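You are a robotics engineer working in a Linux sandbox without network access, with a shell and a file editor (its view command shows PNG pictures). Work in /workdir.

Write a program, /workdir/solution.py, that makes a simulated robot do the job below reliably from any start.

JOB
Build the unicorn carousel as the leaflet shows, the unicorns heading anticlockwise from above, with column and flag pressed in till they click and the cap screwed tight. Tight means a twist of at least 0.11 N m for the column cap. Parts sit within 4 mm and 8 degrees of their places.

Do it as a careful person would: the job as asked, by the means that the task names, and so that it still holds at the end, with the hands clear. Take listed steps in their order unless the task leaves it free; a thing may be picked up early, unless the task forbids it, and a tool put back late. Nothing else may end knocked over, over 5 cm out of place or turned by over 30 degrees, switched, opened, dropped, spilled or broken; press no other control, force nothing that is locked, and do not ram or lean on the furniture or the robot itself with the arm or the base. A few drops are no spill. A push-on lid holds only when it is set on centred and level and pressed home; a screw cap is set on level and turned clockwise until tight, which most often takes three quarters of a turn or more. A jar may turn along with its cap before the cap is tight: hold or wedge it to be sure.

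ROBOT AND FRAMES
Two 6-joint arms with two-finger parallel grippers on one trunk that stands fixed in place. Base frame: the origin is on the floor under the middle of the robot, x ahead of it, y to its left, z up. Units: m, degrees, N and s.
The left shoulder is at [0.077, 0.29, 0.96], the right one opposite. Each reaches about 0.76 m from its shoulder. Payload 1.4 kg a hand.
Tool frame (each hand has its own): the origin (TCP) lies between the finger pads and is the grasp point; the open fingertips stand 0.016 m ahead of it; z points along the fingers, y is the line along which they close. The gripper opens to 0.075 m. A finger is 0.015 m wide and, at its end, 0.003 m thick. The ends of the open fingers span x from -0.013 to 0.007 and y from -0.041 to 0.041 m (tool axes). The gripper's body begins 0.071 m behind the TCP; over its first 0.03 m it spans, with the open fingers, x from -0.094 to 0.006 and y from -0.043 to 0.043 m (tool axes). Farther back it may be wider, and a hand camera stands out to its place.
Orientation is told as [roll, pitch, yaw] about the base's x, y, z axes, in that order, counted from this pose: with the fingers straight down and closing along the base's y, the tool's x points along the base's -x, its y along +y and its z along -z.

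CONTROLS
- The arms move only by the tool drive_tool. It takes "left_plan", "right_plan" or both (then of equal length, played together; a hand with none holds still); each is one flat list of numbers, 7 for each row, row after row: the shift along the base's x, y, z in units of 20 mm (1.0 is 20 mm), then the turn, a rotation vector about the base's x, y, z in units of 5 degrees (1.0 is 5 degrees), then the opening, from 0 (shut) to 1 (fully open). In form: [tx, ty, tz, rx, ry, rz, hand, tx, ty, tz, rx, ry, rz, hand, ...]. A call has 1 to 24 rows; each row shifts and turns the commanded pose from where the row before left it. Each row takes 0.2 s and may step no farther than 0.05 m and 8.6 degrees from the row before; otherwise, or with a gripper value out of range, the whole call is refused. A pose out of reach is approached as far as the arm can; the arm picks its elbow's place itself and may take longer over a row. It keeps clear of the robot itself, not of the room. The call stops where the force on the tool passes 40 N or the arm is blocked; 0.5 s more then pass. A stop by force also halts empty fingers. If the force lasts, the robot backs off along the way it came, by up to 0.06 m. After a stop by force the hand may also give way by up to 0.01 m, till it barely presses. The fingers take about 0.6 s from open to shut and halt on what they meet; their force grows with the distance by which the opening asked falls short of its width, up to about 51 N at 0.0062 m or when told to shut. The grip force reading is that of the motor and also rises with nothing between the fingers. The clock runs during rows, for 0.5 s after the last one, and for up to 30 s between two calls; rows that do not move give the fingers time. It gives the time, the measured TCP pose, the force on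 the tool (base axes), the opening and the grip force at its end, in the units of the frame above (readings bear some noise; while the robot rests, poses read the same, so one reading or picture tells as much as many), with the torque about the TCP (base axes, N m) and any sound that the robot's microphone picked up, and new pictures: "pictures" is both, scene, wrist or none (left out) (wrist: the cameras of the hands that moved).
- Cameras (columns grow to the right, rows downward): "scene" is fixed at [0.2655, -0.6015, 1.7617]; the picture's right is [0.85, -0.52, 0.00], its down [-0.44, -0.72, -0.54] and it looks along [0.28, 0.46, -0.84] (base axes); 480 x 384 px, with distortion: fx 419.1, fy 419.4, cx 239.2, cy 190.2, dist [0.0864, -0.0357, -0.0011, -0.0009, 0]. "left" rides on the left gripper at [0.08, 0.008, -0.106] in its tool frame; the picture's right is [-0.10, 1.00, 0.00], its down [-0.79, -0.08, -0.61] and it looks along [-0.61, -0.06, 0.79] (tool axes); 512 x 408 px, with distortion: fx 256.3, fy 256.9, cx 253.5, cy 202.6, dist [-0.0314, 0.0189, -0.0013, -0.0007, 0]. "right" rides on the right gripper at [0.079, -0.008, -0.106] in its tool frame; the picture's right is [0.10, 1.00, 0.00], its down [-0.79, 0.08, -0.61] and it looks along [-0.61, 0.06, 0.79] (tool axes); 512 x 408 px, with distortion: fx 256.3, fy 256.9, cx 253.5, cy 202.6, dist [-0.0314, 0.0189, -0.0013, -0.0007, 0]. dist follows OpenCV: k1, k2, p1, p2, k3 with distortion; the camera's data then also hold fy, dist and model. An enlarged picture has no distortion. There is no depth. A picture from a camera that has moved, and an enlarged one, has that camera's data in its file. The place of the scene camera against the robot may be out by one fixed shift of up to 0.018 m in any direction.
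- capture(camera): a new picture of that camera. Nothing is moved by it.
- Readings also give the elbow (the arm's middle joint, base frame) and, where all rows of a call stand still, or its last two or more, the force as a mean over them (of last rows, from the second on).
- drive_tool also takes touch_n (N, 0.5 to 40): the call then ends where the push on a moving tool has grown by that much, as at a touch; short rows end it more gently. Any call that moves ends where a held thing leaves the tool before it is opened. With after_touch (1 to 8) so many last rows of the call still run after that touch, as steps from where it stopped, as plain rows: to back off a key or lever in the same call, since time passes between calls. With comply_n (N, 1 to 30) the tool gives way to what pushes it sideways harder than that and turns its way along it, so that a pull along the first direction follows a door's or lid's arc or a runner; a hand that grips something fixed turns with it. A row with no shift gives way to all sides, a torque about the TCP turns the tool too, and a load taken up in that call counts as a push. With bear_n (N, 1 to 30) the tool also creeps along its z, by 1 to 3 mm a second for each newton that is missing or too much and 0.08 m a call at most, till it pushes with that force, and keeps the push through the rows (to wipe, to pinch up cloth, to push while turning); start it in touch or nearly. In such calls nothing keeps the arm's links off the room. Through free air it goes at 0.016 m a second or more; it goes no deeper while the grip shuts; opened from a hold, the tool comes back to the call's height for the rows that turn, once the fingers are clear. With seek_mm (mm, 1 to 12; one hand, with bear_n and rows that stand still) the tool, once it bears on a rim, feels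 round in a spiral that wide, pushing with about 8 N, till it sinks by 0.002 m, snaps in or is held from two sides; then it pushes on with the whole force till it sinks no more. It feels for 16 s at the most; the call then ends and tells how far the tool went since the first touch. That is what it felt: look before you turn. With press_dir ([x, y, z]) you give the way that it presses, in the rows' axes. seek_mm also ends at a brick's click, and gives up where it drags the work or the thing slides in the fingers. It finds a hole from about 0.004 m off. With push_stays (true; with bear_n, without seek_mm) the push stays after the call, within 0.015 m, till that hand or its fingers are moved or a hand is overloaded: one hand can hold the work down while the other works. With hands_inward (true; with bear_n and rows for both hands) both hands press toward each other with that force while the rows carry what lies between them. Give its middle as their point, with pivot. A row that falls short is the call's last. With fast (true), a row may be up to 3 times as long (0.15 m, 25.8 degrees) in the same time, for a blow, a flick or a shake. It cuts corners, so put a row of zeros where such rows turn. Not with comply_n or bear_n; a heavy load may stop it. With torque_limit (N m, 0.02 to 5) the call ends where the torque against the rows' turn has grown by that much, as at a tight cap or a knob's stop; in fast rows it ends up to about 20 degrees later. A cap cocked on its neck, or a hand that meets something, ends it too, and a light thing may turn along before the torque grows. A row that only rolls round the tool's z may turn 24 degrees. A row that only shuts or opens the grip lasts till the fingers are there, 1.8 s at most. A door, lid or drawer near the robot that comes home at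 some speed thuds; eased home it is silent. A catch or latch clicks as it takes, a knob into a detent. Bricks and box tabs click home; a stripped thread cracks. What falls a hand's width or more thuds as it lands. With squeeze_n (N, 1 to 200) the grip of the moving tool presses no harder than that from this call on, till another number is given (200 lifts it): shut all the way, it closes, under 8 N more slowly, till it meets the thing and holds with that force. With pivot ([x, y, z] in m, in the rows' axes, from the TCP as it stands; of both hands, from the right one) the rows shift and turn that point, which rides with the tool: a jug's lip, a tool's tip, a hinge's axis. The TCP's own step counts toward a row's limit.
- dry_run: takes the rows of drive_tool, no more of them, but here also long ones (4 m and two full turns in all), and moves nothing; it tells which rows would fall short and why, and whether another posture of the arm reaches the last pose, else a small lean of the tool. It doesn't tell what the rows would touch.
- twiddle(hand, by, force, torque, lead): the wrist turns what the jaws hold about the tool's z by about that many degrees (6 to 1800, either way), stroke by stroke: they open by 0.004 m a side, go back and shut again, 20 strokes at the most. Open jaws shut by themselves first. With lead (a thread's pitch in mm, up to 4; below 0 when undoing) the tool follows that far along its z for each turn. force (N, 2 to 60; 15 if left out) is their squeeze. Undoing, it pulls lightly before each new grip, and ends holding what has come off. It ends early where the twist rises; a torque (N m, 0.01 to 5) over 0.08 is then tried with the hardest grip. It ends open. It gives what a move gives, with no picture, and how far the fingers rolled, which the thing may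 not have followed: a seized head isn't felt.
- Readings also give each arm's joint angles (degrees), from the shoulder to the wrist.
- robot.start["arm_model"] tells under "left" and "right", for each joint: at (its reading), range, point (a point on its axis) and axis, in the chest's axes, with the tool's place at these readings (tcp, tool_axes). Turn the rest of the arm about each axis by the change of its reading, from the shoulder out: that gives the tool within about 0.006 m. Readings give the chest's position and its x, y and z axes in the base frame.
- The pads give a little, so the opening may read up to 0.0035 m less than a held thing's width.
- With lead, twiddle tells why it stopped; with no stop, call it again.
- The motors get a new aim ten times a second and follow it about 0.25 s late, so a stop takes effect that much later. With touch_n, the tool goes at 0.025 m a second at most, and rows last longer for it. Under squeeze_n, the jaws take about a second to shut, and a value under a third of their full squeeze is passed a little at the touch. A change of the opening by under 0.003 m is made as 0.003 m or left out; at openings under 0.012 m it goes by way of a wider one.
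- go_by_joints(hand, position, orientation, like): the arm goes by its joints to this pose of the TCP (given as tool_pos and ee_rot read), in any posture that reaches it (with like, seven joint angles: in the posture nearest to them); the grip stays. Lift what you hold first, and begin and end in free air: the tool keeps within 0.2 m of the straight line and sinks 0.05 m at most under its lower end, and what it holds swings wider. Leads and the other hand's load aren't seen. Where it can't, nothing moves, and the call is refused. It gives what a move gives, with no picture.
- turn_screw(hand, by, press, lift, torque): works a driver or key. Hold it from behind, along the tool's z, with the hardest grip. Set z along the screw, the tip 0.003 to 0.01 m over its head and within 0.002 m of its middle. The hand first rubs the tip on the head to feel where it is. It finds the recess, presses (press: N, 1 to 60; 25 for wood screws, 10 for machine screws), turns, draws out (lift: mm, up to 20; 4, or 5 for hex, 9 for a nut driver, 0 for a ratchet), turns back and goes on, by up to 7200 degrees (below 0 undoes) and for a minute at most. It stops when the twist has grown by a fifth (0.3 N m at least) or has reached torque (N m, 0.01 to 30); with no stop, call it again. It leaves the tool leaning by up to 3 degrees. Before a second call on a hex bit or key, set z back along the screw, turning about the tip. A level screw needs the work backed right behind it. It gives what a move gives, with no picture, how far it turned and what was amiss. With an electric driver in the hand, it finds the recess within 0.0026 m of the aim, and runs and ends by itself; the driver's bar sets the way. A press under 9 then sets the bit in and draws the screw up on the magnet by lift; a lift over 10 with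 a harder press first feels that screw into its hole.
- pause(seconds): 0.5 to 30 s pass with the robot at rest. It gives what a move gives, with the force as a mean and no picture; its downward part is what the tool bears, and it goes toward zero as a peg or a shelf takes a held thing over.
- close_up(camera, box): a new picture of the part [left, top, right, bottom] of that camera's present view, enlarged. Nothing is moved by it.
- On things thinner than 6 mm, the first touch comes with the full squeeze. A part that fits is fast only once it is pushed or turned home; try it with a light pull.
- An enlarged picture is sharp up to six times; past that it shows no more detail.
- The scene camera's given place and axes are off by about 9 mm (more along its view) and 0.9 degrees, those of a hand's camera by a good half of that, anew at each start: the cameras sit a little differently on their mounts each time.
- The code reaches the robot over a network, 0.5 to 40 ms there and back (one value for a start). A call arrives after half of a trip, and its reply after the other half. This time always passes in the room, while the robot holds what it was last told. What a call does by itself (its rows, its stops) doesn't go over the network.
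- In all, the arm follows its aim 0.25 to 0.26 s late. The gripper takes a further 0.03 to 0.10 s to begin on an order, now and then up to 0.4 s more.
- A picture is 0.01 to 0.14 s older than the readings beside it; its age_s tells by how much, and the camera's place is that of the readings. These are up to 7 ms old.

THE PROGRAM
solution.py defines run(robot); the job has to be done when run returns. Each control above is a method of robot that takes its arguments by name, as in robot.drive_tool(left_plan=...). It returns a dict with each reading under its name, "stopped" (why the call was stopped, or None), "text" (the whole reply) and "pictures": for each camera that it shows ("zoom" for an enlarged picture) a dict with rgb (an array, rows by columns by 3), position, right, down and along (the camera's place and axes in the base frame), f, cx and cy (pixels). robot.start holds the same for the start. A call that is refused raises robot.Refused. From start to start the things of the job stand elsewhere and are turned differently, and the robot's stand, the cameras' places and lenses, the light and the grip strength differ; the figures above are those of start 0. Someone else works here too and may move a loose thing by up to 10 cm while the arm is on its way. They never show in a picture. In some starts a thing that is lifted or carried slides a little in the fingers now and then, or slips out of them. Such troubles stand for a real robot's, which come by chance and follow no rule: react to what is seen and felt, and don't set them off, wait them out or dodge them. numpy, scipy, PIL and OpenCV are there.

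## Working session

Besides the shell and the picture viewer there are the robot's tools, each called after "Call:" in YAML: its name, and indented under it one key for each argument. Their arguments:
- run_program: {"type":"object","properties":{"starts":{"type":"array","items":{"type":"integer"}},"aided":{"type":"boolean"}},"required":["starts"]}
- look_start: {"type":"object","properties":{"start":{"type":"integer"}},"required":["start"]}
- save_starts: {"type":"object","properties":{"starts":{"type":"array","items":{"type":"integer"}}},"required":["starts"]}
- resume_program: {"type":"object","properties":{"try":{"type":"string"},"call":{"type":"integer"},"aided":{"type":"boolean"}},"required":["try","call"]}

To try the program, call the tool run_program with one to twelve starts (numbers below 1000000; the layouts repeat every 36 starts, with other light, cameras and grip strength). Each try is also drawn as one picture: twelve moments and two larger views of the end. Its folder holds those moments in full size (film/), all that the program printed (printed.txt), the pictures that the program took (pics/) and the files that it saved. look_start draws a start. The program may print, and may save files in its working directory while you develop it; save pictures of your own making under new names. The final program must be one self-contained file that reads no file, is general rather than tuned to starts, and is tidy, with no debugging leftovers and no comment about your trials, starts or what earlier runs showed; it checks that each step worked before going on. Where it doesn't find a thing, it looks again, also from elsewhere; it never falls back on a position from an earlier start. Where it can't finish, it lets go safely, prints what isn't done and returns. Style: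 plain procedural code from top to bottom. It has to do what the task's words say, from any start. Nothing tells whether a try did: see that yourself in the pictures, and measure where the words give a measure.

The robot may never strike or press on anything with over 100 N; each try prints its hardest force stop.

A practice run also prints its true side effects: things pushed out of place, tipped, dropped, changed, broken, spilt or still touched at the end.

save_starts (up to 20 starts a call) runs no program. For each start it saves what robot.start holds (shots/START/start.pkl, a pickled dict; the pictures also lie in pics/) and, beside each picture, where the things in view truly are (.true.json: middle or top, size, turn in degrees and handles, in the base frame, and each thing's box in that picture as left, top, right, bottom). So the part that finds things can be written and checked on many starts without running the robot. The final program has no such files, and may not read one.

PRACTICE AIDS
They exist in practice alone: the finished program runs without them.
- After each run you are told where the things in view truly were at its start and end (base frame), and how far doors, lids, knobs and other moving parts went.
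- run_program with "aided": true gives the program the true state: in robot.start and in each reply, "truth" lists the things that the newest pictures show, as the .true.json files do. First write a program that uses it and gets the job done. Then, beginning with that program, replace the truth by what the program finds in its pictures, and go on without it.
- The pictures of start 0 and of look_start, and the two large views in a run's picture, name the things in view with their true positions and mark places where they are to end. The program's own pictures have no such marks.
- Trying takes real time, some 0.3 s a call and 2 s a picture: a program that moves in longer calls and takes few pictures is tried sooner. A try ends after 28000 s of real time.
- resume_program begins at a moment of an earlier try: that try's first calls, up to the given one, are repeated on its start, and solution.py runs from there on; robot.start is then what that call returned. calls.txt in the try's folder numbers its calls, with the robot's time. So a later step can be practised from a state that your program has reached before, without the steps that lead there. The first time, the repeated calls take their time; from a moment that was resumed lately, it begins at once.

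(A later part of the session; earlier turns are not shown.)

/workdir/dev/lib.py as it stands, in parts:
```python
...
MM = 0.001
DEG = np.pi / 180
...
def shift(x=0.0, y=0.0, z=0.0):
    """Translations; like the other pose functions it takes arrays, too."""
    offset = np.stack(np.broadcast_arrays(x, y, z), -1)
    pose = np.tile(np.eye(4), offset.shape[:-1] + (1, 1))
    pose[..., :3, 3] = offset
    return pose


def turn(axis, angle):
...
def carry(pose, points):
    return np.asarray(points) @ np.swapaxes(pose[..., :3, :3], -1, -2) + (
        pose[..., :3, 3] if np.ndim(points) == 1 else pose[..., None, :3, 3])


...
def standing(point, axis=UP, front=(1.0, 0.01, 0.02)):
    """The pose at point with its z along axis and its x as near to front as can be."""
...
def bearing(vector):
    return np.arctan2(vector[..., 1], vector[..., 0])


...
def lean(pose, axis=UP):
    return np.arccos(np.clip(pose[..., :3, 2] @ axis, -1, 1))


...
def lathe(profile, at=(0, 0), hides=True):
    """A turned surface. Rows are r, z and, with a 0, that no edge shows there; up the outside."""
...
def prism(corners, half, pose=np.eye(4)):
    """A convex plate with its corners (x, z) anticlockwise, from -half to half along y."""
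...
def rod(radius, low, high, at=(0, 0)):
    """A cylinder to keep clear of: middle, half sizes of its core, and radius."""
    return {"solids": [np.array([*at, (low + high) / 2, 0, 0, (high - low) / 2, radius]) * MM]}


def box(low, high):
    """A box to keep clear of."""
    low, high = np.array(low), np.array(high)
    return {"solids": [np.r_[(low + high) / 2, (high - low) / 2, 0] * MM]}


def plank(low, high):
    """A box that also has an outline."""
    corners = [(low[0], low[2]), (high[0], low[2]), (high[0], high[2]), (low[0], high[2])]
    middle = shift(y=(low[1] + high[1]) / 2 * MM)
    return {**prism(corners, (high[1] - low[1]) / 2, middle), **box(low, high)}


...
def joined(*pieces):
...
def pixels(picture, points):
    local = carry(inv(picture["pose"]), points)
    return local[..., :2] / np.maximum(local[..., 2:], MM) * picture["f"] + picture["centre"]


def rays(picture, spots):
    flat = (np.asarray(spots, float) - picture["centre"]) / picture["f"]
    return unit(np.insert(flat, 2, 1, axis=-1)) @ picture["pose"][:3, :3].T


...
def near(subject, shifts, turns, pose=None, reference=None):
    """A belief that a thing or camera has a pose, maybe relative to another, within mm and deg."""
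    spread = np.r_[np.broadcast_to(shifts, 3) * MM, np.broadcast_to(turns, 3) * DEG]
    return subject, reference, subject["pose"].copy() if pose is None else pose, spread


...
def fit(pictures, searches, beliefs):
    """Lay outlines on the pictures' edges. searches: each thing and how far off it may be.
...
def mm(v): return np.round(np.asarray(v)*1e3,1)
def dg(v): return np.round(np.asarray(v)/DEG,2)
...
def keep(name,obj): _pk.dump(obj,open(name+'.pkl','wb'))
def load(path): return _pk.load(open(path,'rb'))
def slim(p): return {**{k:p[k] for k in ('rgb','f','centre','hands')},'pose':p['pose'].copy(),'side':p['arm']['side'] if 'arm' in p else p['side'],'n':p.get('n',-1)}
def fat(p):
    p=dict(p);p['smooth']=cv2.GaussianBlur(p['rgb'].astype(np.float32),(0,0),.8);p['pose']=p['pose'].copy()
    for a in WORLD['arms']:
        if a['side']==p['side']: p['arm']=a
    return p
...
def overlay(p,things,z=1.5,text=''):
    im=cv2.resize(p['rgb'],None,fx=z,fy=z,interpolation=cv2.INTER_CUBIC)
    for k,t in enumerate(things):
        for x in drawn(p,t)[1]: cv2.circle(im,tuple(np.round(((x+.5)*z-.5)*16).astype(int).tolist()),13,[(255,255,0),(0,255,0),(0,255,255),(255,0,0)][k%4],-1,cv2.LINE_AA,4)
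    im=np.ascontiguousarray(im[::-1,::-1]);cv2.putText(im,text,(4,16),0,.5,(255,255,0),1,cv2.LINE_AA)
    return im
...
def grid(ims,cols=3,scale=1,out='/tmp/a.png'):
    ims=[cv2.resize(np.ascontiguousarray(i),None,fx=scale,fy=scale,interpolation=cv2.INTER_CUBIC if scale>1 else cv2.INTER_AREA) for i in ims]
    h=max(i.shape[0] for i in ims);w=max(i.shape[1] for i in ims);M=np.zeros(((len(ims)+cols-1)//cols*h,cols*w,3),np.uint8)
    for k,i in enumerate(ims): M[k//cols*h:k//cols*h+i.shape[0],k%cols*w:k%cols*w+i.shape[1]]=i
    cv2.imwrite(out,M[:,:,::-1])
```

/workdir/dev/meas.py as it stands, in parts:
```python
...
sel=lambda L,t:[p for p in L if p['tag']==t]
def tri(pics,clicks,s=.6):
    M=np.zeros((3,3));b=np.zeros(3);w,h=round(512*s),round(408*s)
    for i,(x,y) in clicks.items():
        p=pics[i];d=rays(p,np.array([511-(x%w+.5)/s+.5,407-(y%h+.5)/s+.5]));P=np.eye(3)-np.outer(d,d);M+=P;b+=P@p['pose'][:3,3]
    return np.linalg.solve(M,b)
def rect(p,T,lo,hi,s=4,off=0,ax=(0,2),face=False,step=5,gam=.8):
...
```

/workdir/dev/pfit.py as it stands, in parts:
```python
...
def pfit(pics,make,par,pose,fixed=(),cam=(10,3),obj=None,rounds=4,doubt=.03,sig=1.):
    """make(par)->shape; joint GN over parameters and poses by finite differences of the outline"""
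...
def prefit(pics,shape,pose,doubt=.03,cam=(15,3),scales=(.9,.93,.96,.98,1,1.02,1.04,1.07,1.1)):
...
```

View /tmp/a.png

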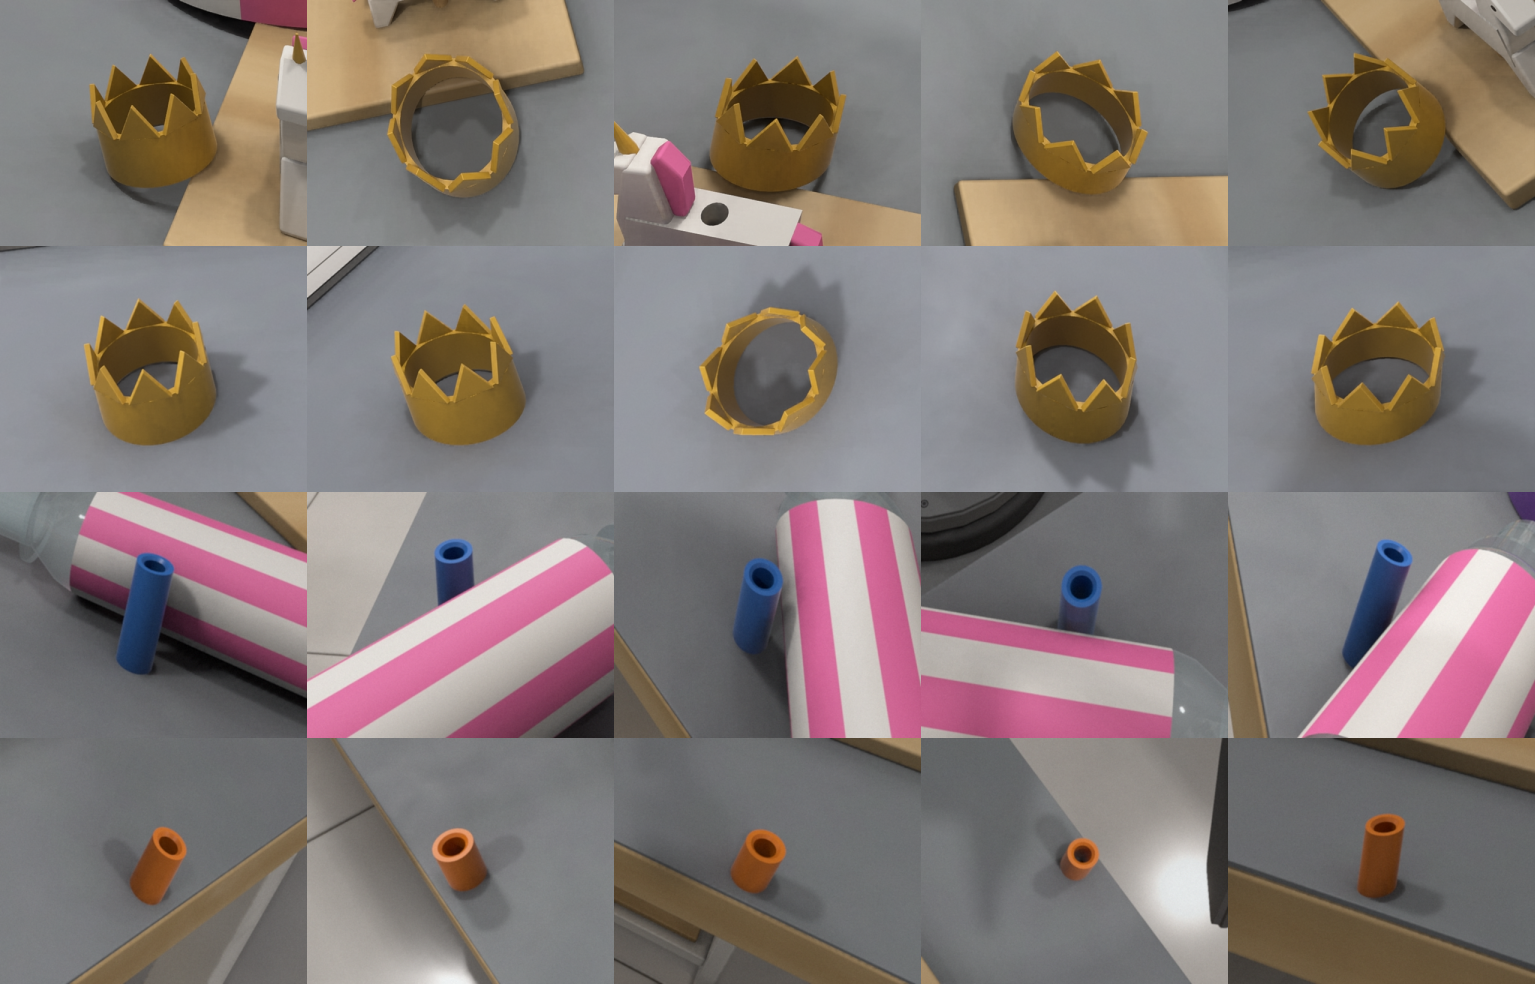

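```bash
cd /workdir/dev; cat > /tmp/v.py <<'E'
from meas import *
C=sel(B,'crown');S=sel(A,'short');K=sel(A,'cap');K2=sel(B,'cap');LS=sel(A,'straw')
ps=sel(A,'crown')+C+LS+S
c=tri(ps,{5:(150,340),6:(455,345),7:(762,375),8:(1076,340),9:(1378,345)});print(mm(c))
def make(p):
    return joined(lathe([(p['ri'],0),(p['ro'],0),(p['ro'],p['h'],0),(p['ri'],p['h']),(p['ri'],0,0)]),*[prism([(-p['w'],p['h']),(p['w'],p['h']),(0,p['H'])],p['t'],turn(Z,k*np.pi/4)@shift(y=p['rt']*MM)) for k in range(8)],rod(19.5,0,25))
par=dict(ri=17,ro=19.2,h=16,w=6.5,H=25,t=.8,rt=18.3)
best=None
for yaw in range(0,45,7):
    t={'kind':'x','shape':make(par),'pose':shift(c[0],c[1],.74)@turn(Z,yaw*DEG)};Cs=[fat(slim(p)) for p in C]
    for k in range(2): fit(Cs,[(t,.006)],[near(t,4,(1,1,10))]+[near(p,2,.6) for p in Cs])
    if best is None or t['match'].mean()>best[0]: best=(t['match'].mean(),t['pose'],Cs)
print(best[0]);C=best[2]
t=pfit(C,make,par,best[1],cam=(1,.4),doubt=0,sig=.7,rounds=6,obj=(1,1));ims=[overlay(C[i],[t],1.5)[60:560,130:700] for i in (0,2)]
c=tri(ps,{15:(168,845),16:(452,845),17:(764,845),18:(1082,853),19:(1385,826)});print(mm(c))
def make(p): return joined(lathe([(p['ri'],0,0),(p['ro'],0),(p['ro'],p['h']),(p['rc'],p['h']),(p['ri'],p['h']-p['d']),(p['ri'],0,0)]),rod(6,0,19))
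par=dict(ri=3.2,ro=6,h=19,rc=4.2,d=1);T=shift(c[0],c[1],c[2]-.019)
prefit(S,make(par),T,.006,cam=(3,1),scales=(.98,1,1.02));t=pfit(S,make,par,T,cam=(1,.4),doubt=0,sig=.5,rounds=6);ims+=[overlay(S[i],[t],1.5)[60:560,130:700] for i in (1,)]
def make(p): return joined(lathe([(0,0),(p['R'],0),(p['R'],p['h']-p['c']),(p['R']-p['c'],p['h']),(p['rb'],p['h']),(p['rb'],p['H']),(p['rc'],p['H']),(p['ri'],p['H']-p['d']),(p['ri'],10,0)]),rod(16,0,24))
for K_ in (K,K2):
    import collections
    par=dict(R=16,h=14,c=.8,rb=5.5,H=24,rc=4,ri=2.7,d=1.3)
    c=[];
    M=np.zeros((3,3));b=np.zeros(3)
    for p in K_:
        h=cv2.cvtColor(p['smooth']/255,cv2.COLOR_RGB2HSV);m=((h[...,0]<12)|(h[...,0]>350))&(h[...,1]>.6);yx=np.argwhere(m).mean(0);d=rays(p,yx[::-1]);P=np.eye(3)-np.outer(d,d);M+=P;b+=P@p['pose'][:3,3]
    c=np.linalg.solve(M,b);T=shift(c[0],c[1],c[2]-.009);print(mm(c))
    prefit(K_,make(par),T,.006,cam=(3,1),scales=(.96,.98,1,1.02,1.04));t=pfit(K_,make,par,T,cam=(1.5,.5),doubt=0,sig=.5,rounds=8);ims+=[overlay(K_[i],[t],1.5)[60:560,130:700] for i in (0,1)][:2 if K_ is K else 1]
grid(ims,3)
E
/workdir/py /tmp/v.py | sed 's/np.float64//g' | cut -c1-330
```

```text
[515.6 -47.7 760.6]
0.6278472430700723
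match [0.8826 0.8789 0.8396 0.8739 0.8787] {'ri': (16.95, 0.03), 'ro': (19.56, 0.03), 'h': (14.92, 0.04), 'w': (6.67, 0.03), 'H': (24.73, 0.05), 't': (0.97, 0.01), 'rt': (18.3, 0.02)} pose [516.3 -47.2 739.6] [0.001 0.001 1.   ]
[ 392.9 -392.3  757.9]
[0.82 1.02] [0.86 1.02] [0.9 1. ] [0.92 1.  ] [0.84 1.02] 
match [0.9835 0.9365 0.9612 0.9256 0.9826] {'ri': (3.35, 0.02), 'ro': (5.9, 0.01), 'h': (19.52, 0.06), 'rc': (4.39, 0.03), 'd': (1.07, 0.05)} pose [ 392.9 -392.3  738.9] [-0.  0.  1.]
[410.6 148.  745.1]
[0.7  0.98] [0.67 0.96] [0.69 0.98] [0.82 1.02] [0.69 1.02] 
match [0.9086 0.9169 0.9604 0.979  0.8525] {'R': (16.08, 0.02), 'h': (12.87, 0.04), 'c': (0.82, 0.01), 'rb': (5.93, 0.01), 'H': (22.8, 0.05), 'rc': (3.89, 0.02), 'ri': (2.57, 0.03), 'd': (1.27, 0.06)} pose [410.6 148.  736.1] [0. 0. 1.]
[485.  226.1 755.1]
[0.66 0.98] [0.67 0.98] [0.68 0.98] [0.57 0.98] [0.7  0.98] 
match [0.8625 0.8997 0.8876 0.8163 0.9125] {'R': (16.06, 0.02), 'h': (12.82, 0.04), 'c': (0.81, 0.02), 'rb': (5.93, 0.02), 'H': (22.76, 0.05), 'rc': (3.88, 0.02), 'ri': (2.56, 0.03), 'd': (1.28, 0.05)} pose [485.  226.1 746.1] [ 0. -0.  1.]
```

View /tmp/a.png

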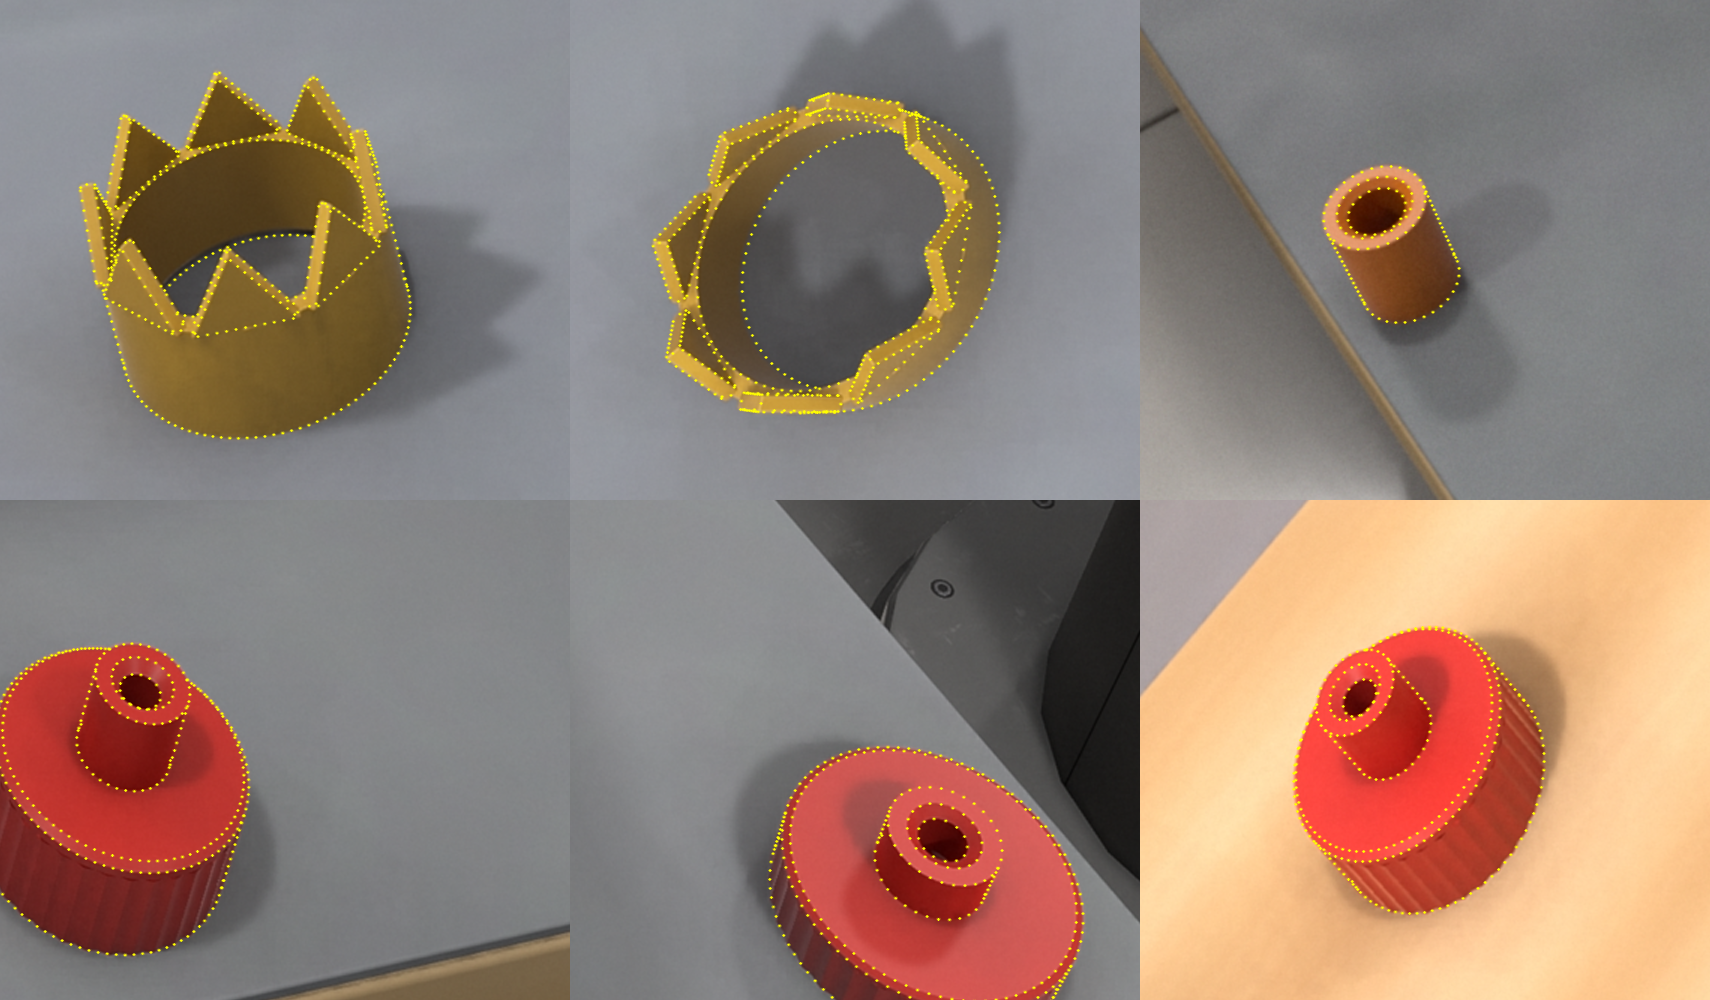

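```bash
cd /workdir/dev; cat > /tmp/v.py <<'E'
from meas import *
import json,glob
for s in range(20):
    T={}
    for f in glob.glob(f'../shots/{s}/pics/*.true.json'):
        for t in json.load(open(f))['things']: T[(t['name'],tuple(t['centre']))]=t
    for t in T.values():
        if 'board' in t['name'] or 'leaf' in t['name']: print(s,t['name'][-18:],t['centre'],t['size'],t['yaw'],t['tilt'],t['foot_top_z'])
ps=sel(A,'rboard')+sel(B,'rboard')+sel(A,'lboard')+sel(B,'lboard')
grid([p['rgb'][::-1,::-1] for p in ps],3,.9)
E
/workdir/py /tmp/v.py | sed 's/np.float64//g' | cut -c1-330 | head -30
```

```text
(no output)
```

View /tmp/a.png

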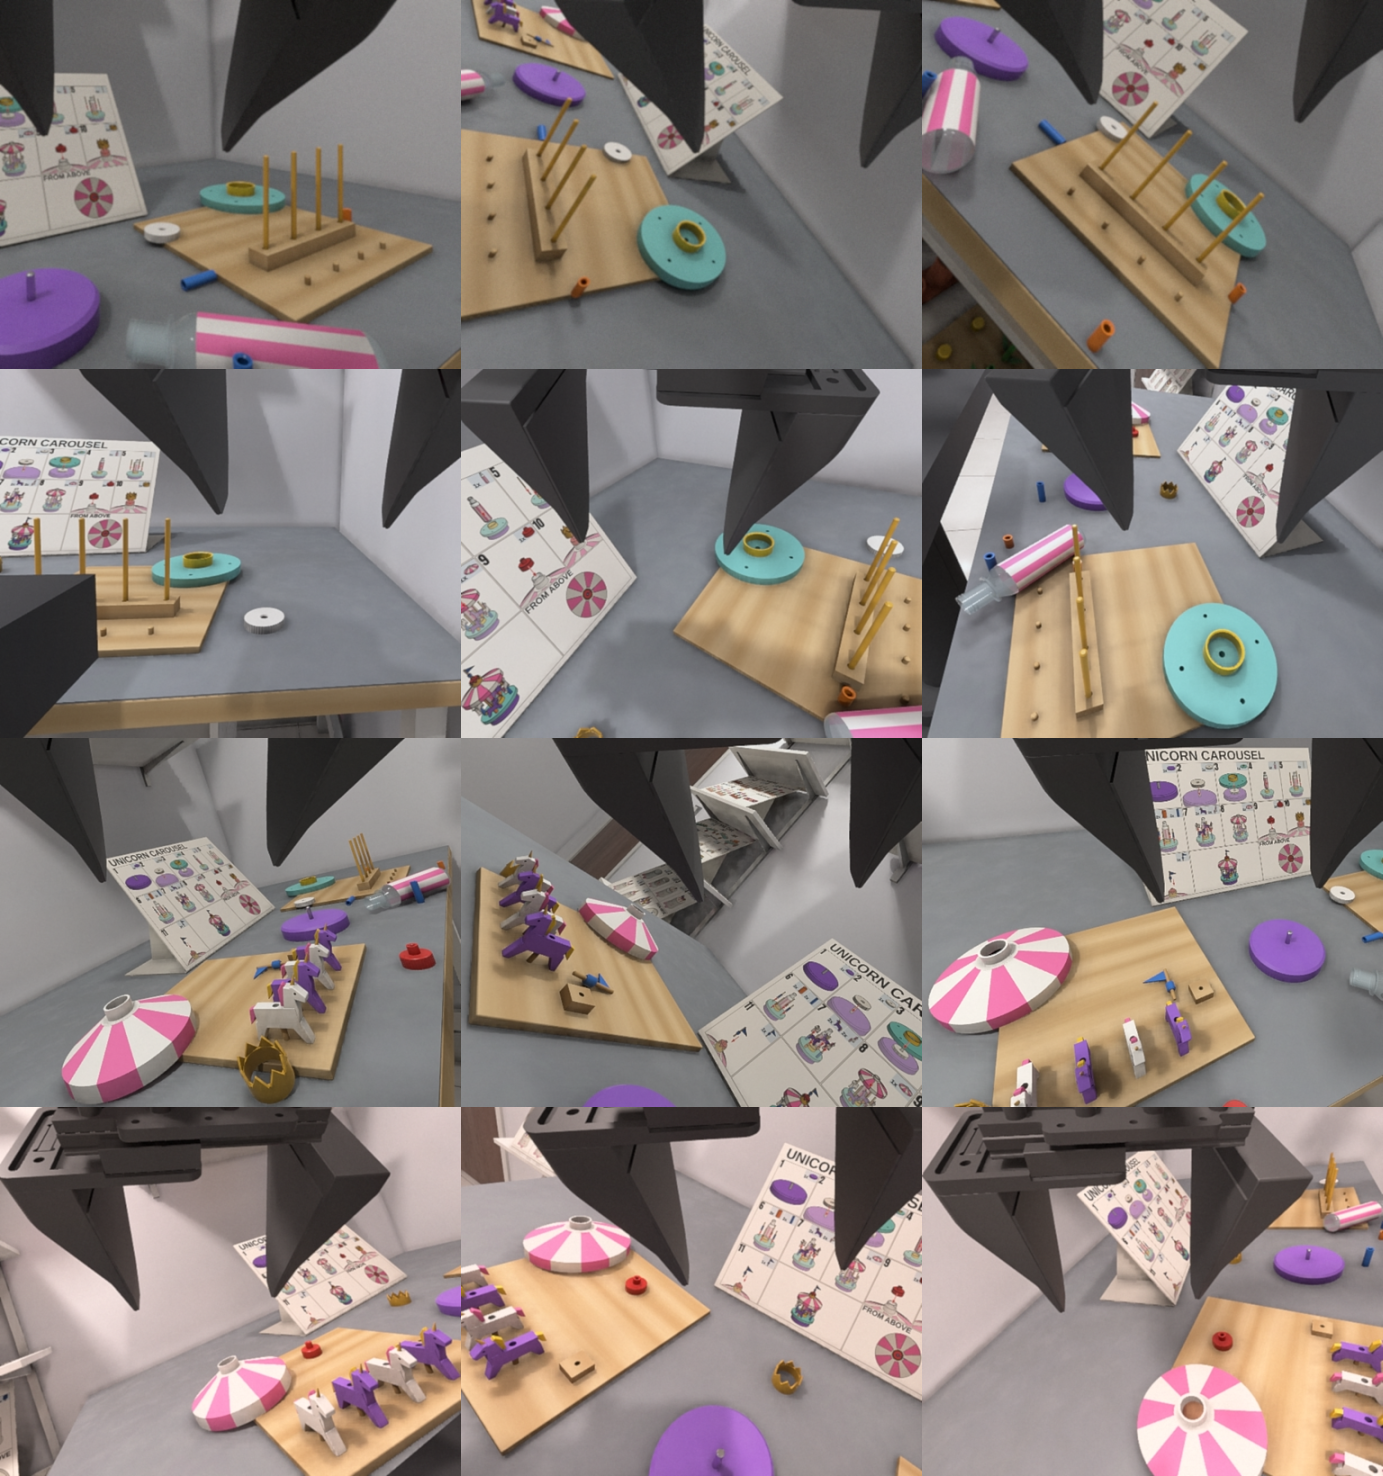

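```bash
cd /workdir/dev; cat > /tmp/v.py <<'E'
from meas import *
S=[fat(p) for p in load('../runs/014_start0/survey.pkl')['pics']]
TR=shift(.5455-.007,-.356-.002,.749)@turn(Z,1*DEG);TL=shift(.509-.007,.255,.749)@turn(Z,5*DEG)
def cover(p,T): 
    u=pixels(p,carry(T,np.array([[x,y,0] for x in (-.08,0,.1,.18) for y in (-.15,-.05,.05,.15)])));return ((u>0)&(u<[512,408])).all(1).mean()
ims=[]
for T in (TR,TL):
    c=[cover(p,T) for p in S];o=np.argsort(c)[::-1][:2];print(o)
    ims+=[rect(S[i],T,(-110,-190),(220,190),1.6,0,(0,1),step=10) for i in o]
ims+=[rect(sel(A,'rboard')[2],TR,(-110,-190),(220,190),1.6,0,(0,1),step=10),rect(sel(A,'lboard')[2],TL,(-110,-190),(220,190),1.6,0,(0,1),step=10)]
grid([ims[i] for i in (0,1,4,2,3,5)],3)
E
/workdir/py /tmp/v.py | sed 's/np.float64//g' | cut -c1-330 | head -30; grep -h -i -o '.\{0,40\}board.\{0,140\}' ../runs/*/printed.txt | head -5
```

```text
[13  4]
[11  0]
```

View /tmp/a.png

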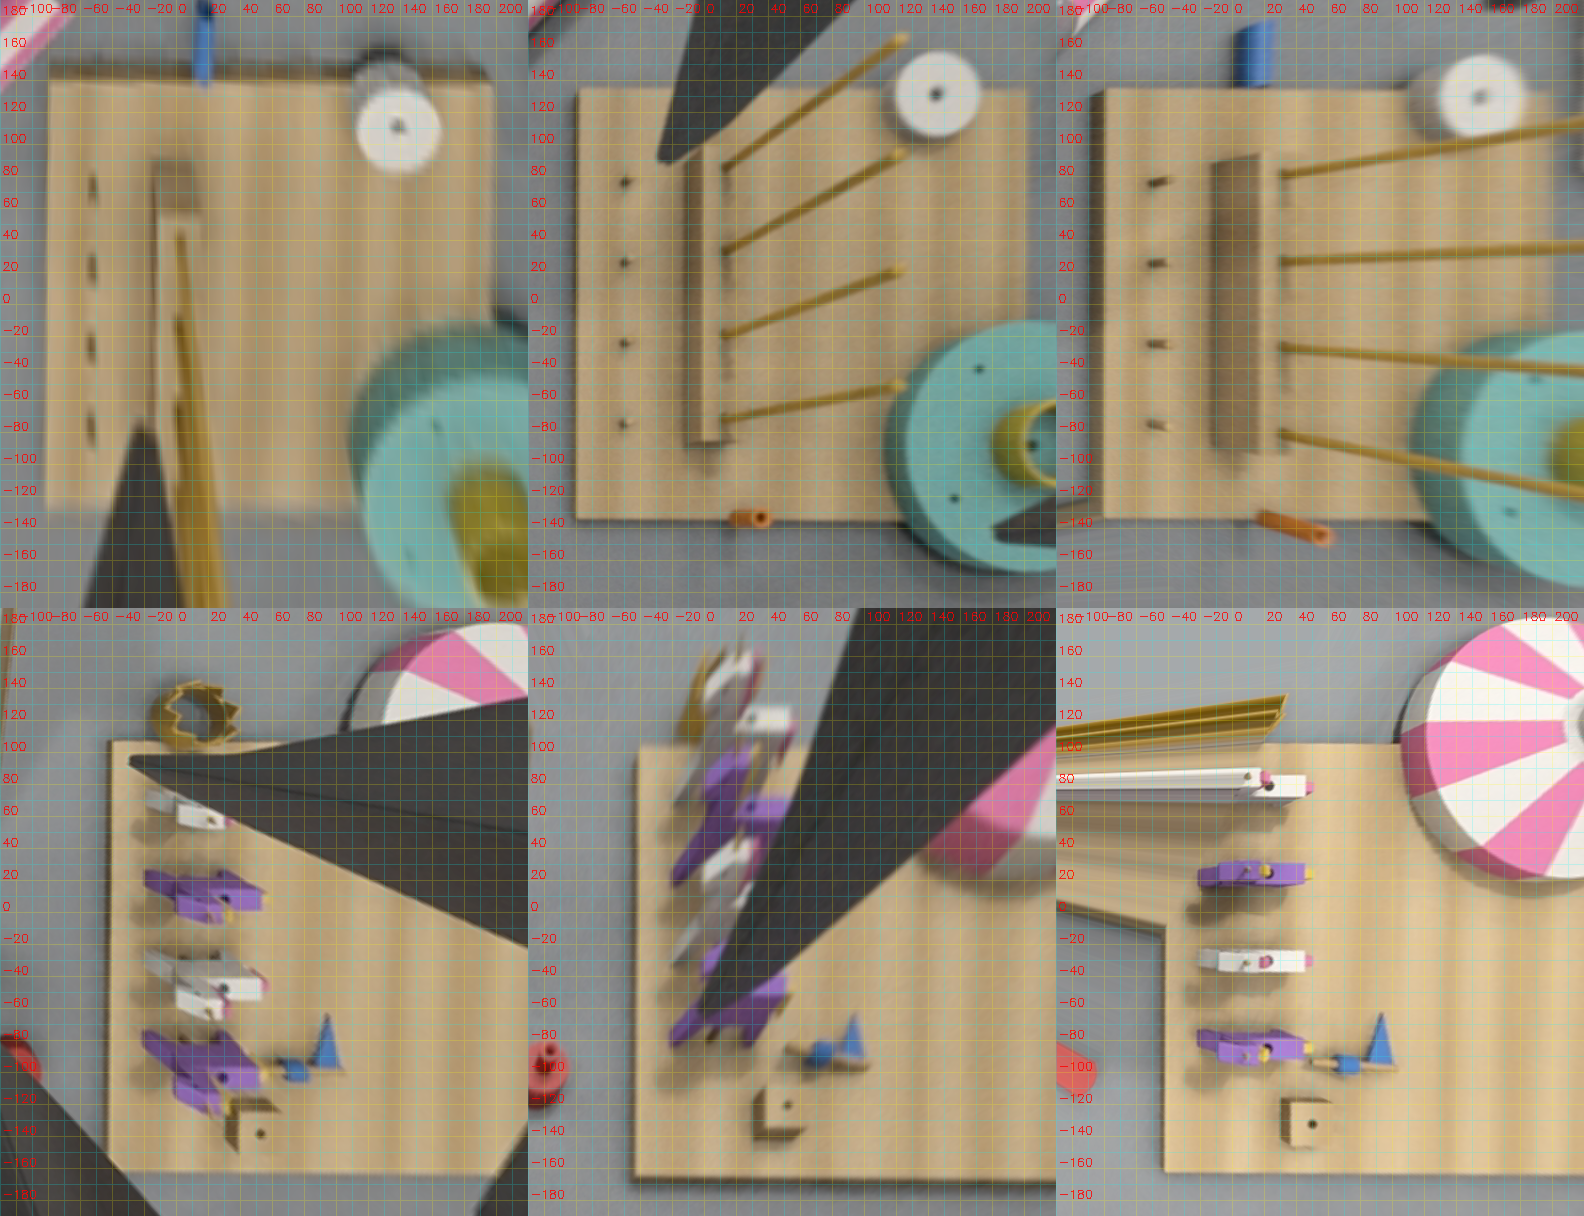

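```bash
cd /workdir/dev; cat > /tmp/v.py <<'E'
from meas import *
S=[fat(p) for p in load('../runs/014_start0/survey.pkl')['pics']]
TR=shift(.5455-.007,-.356-.002,.74)@turn(Z,1*DEG);TL=shift(.509-.007,.255,.74)@turn(Z,5*DEG)
def make(p): return joined(plank((p['x0'],p['y0'],0),(p['x1'],p['y1'],p['t'])),plank((-p['w'],-p['l'],p['t']),(p['w'],p['l'],p['h'])),*[lathe([(p['r'],p['t']),(p['r'],p['ph']),(0,p['ph'])],(p['px'],y)) for y in (-75,-25,25,75)],*[lathe([(3,p['h']),(3,131,0),(0,133)],(0,y)) for y in (-75,-25,25,75)])
par=dict(x0=-80,x1=200,y0=-135,y1=135,t=9,w=12,l=90,h=25,r=2.7,ph=18,px=-52)
R=sel(A,'rboard')+[S[4],S[13],S[2],S[3]]
t=pfit(R,make,par,TR,cam=(4,.7),doubt=.01,sig=1.5,rounds=7,obj=((3,3,.1),(.1,.1,2)));ims=[overlay(R[i],[t],1.3) for i in (0,1,2)]
def make(p): return joined(plank((p['x0'],p['y0'],0),(p['x1'],p['y1'],p['t'])),plank((p['bx']-p['w'],p['by']-p['w'],p['t']),(p['bx']+p['w'],p['by']+p['w'],p['h'])),*[prism([(-21,22.5),(21,22.5),(21,41),(-21,41)],6,shift(y=y*MM)) for y in (-75,-25,25,75)])
par=dict(x0=-43,x1=237,y0=-163,y1=107,t=9,w=12,bx=43,by=-130,h=19)
R=sel(A,'lboard')+[S[11],S[0],S[9],S[10]]
t=pfit(R,make,par,TL,cam=(4,.7),doubt=.01,sig=1.5,rounds=7,obj=((3,3,.1),(.1,.1,2)));ims+=[overlay(R[i],[t],1.3) for i in (0,1,2)]
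grid(ims,3,.85)
E
/workdir/py /tmp/v.py | sed 's/np.float64//g' | cut -c1-430 | head -30
```

```text
match [0.7388 0.7783 0.764  0.8058 0.8318 0.7293 0.7386] {'x0': (-77.66, 0.15), 'x1': (202.61, 0.47), 'y0': (-133.9, 0.2), 'y1': (136.28, 0.19), 't': (8.18, 0.13), 'w': (12.66, 0.11), 'l': (89.37, 0.25), 'h': (26.62, 0.17), 'r': (1.95, 0.09), 'ph': (15.48, 0.23), 'px': (-49.21, 0.15)} pose [ 538.3 -359.4  740. ] [ 0.    -0.001  1.   ]
match [0.7185 0.805  0.7946 0.7098 0.7669 0.8407 0.7494] {'x0': (-44.99, 0.15), 'x1': (234.48, 0.51), 'y0': (-159.65, 0.25), 'y1': (109.9, 0.17), 't': (8.42, 0.11), 'w': (12.93, 0.14), 'bx': (39.83, 0.27), 'by': (-124.96, 0.25), 'h': (19.77, 0.26)} pose [505.4 252.6 740. ] [ 0. -0.  1.]
```

View /tmp/a.png

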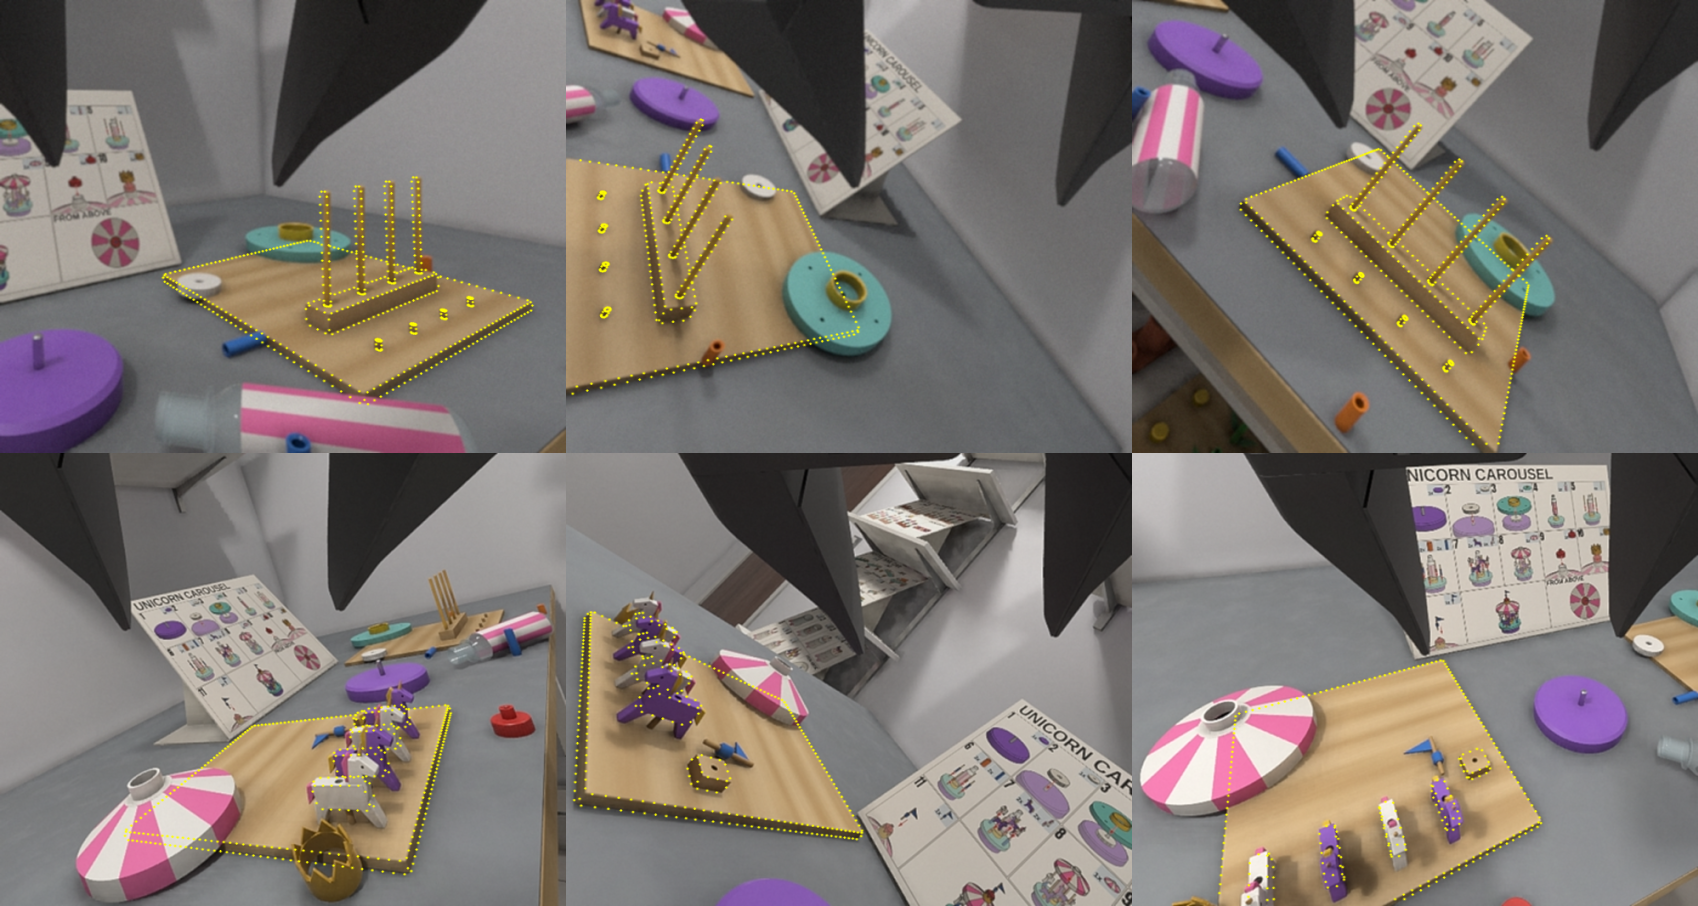

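```bash
cd /workdir/dev; cat > /tmp/v.py <<'E'
from meas import *
S=[fat(p) for p in load('../runs/014_start0/survey.pkl')['pics']]
S3=[fat(p) for p in load('../runs/014_start3/survey.pkl')['pics']]
grid([p['rgb'][::-1,::-1] for p in S+S3],7,.5)
E
/workdir/py /tmp/v.py | sed 's/np.float64//g' | cut -c1-430 | head -30
```

```text
(no output)
```

View /tmp/a.png

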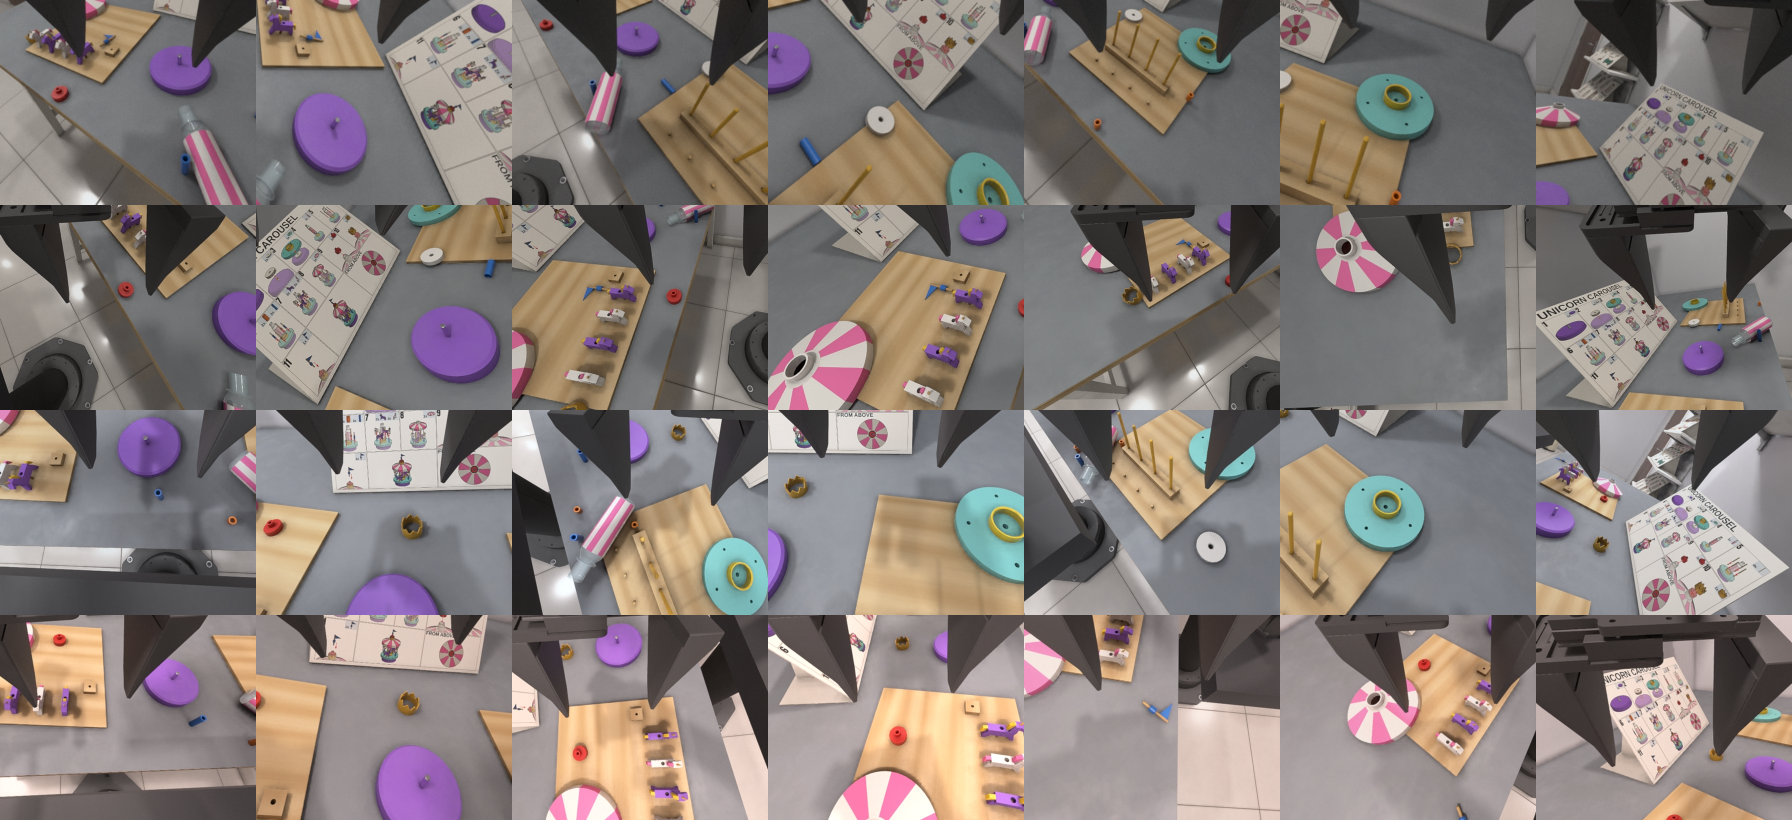

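```bash
cd /workdir/dev; cat > /tmp/v.py <<'E'
from meas import *
S=[fat(p) for p in load('../runs/014_start0/survey.pkl')['pics']]+[fat(p) for p in load('../runs/014_start3/survey.pkl')['pics']]
TR=tri(S,{6:(1763,132),13:(1640,282)},.5);BL=tri(S,{6:(1597,166),13:(1608,403),8:(327,403),1:(383,43),10:(884,261)},.5);BR=tri(S,{13:(1676,323),8:(399,252),3:(926,109)},.5)
print(mm(TR),mm(BL),mm(BR),mm(norm(BL-BR)),mm(norm(TR-BR)))
def make(p): return joined(prism([(-p['w'],0),(p['w'],0),(p['w'],p['h']),(-p['w'],p['h'])],p['t']),box((-200,-2,0),(200,2,300)))
par=dict(w=norm(BL-BR)*500,h=norm(TR-BR)*1e3,t=1.5);T=standing((BL+BR)/2,TR-BR,BR-BL)
R=[S[i] for i in (1,3,6,8,10,13)]+sel(A,'lboard')+sel(A,'rboard')
t=pfit(R,make,par,T,cam=(4,.7),doubt=.01,sig=2,rounds=6,obj=(5,2));print(dg(lean(t['pose'])),dg(bearing(t['pose'][:3,0])));keep('/tmp/leaf0',t['pose'])
ims=[rect(R[i],t['pose'],(-200,-10),(200,300),1.5,0,(0,2),step=20) for i in (2,8)]
def ray(i,x,y):
    p=S[i];d=rays(p,np.array([511-(x%256+.5)/.5+.5,407-(y-[0,205,410,615][i//7]+.5)/.5+.5]));return p['pose'][:3,3],d
for z in (.88,.9,.92,.94,.96):
    print(z,[mm(e+d*(z-e[2])/d[2])[:2].round(0) for e,d in [ray(14,5,566),ray(14,250,575),ray(21,5,798),ray(21,250,789),ray(16,535,535),ray(18,1090,560),ray(23,725,680),ray(25,1185,660),ray(25,1185,697)]])
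grid(ims+[S[i]['rgb'][::-1,::-1] for i in (14,18,25,23)],3)
E
/workdir/py /tmp/v.py | sed 's/np.float64//g;s/array//g' | cut -c1-430 | head -30
```

```text
[ 919.5 -267.6  980.4] [777.2 146.4 730.3] [ 787.  -273.1  724.6] 419.7 288.1
match [1.     1.     0.8662 0.8311 0.6742 0.8917 0.8279 0.6937 0.7578 0.9277 0.8525 0.9067] {'w': (210.0, 0.38), 'h': (282.14, 0.55), 't': (0.0, 0.09)} pose [779.2 -59.2 734.9] [ 0.492 -0.001  0.87 ]
29.49 -89.8
0.88 [([164.,  96.]), ([ 168., -155.]), ([153., 261.]), ([152.,   3.]), ([ 207., -226.]), ([ 157., -480.]), ([214., 145.]), ([203., 405.]), ([203., 456.])]
0.9 [([167.,  78.]), ([ 171., -150.]), ([154., 255.]), ([153.,  22.]), ([ 216., -231.]), ([ 162., -488.]), ([224., 151.]), ([208., 415.]), ([208., 462.])]
0.92 [([170.,  59.]), ([ 174., -146.]), ([155., 249.]), ([154.,  40.]), ([ 225., -236.]), ([ 166., -495.]), ([235., 156.]), ([214., 425.]), ([214., 468.])]
0.94 [([174.,  40.]), ([ 177., -141.]), ([156., 244.]), ([156.,  59.]), ([ 234., -241.]), ([ 171., -503.]), ([246., 162.]), ([219., 436.]), ([219., 474.])]
0.96 [([177.,  22.]), ([ 180., -136.]), ([157., 238.]), ([157.,  77.]), ([ 244., -246.]), ([ 175., -510.]), ([256., 168.]), ([225., 446.]), ([225., 480.])]
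```

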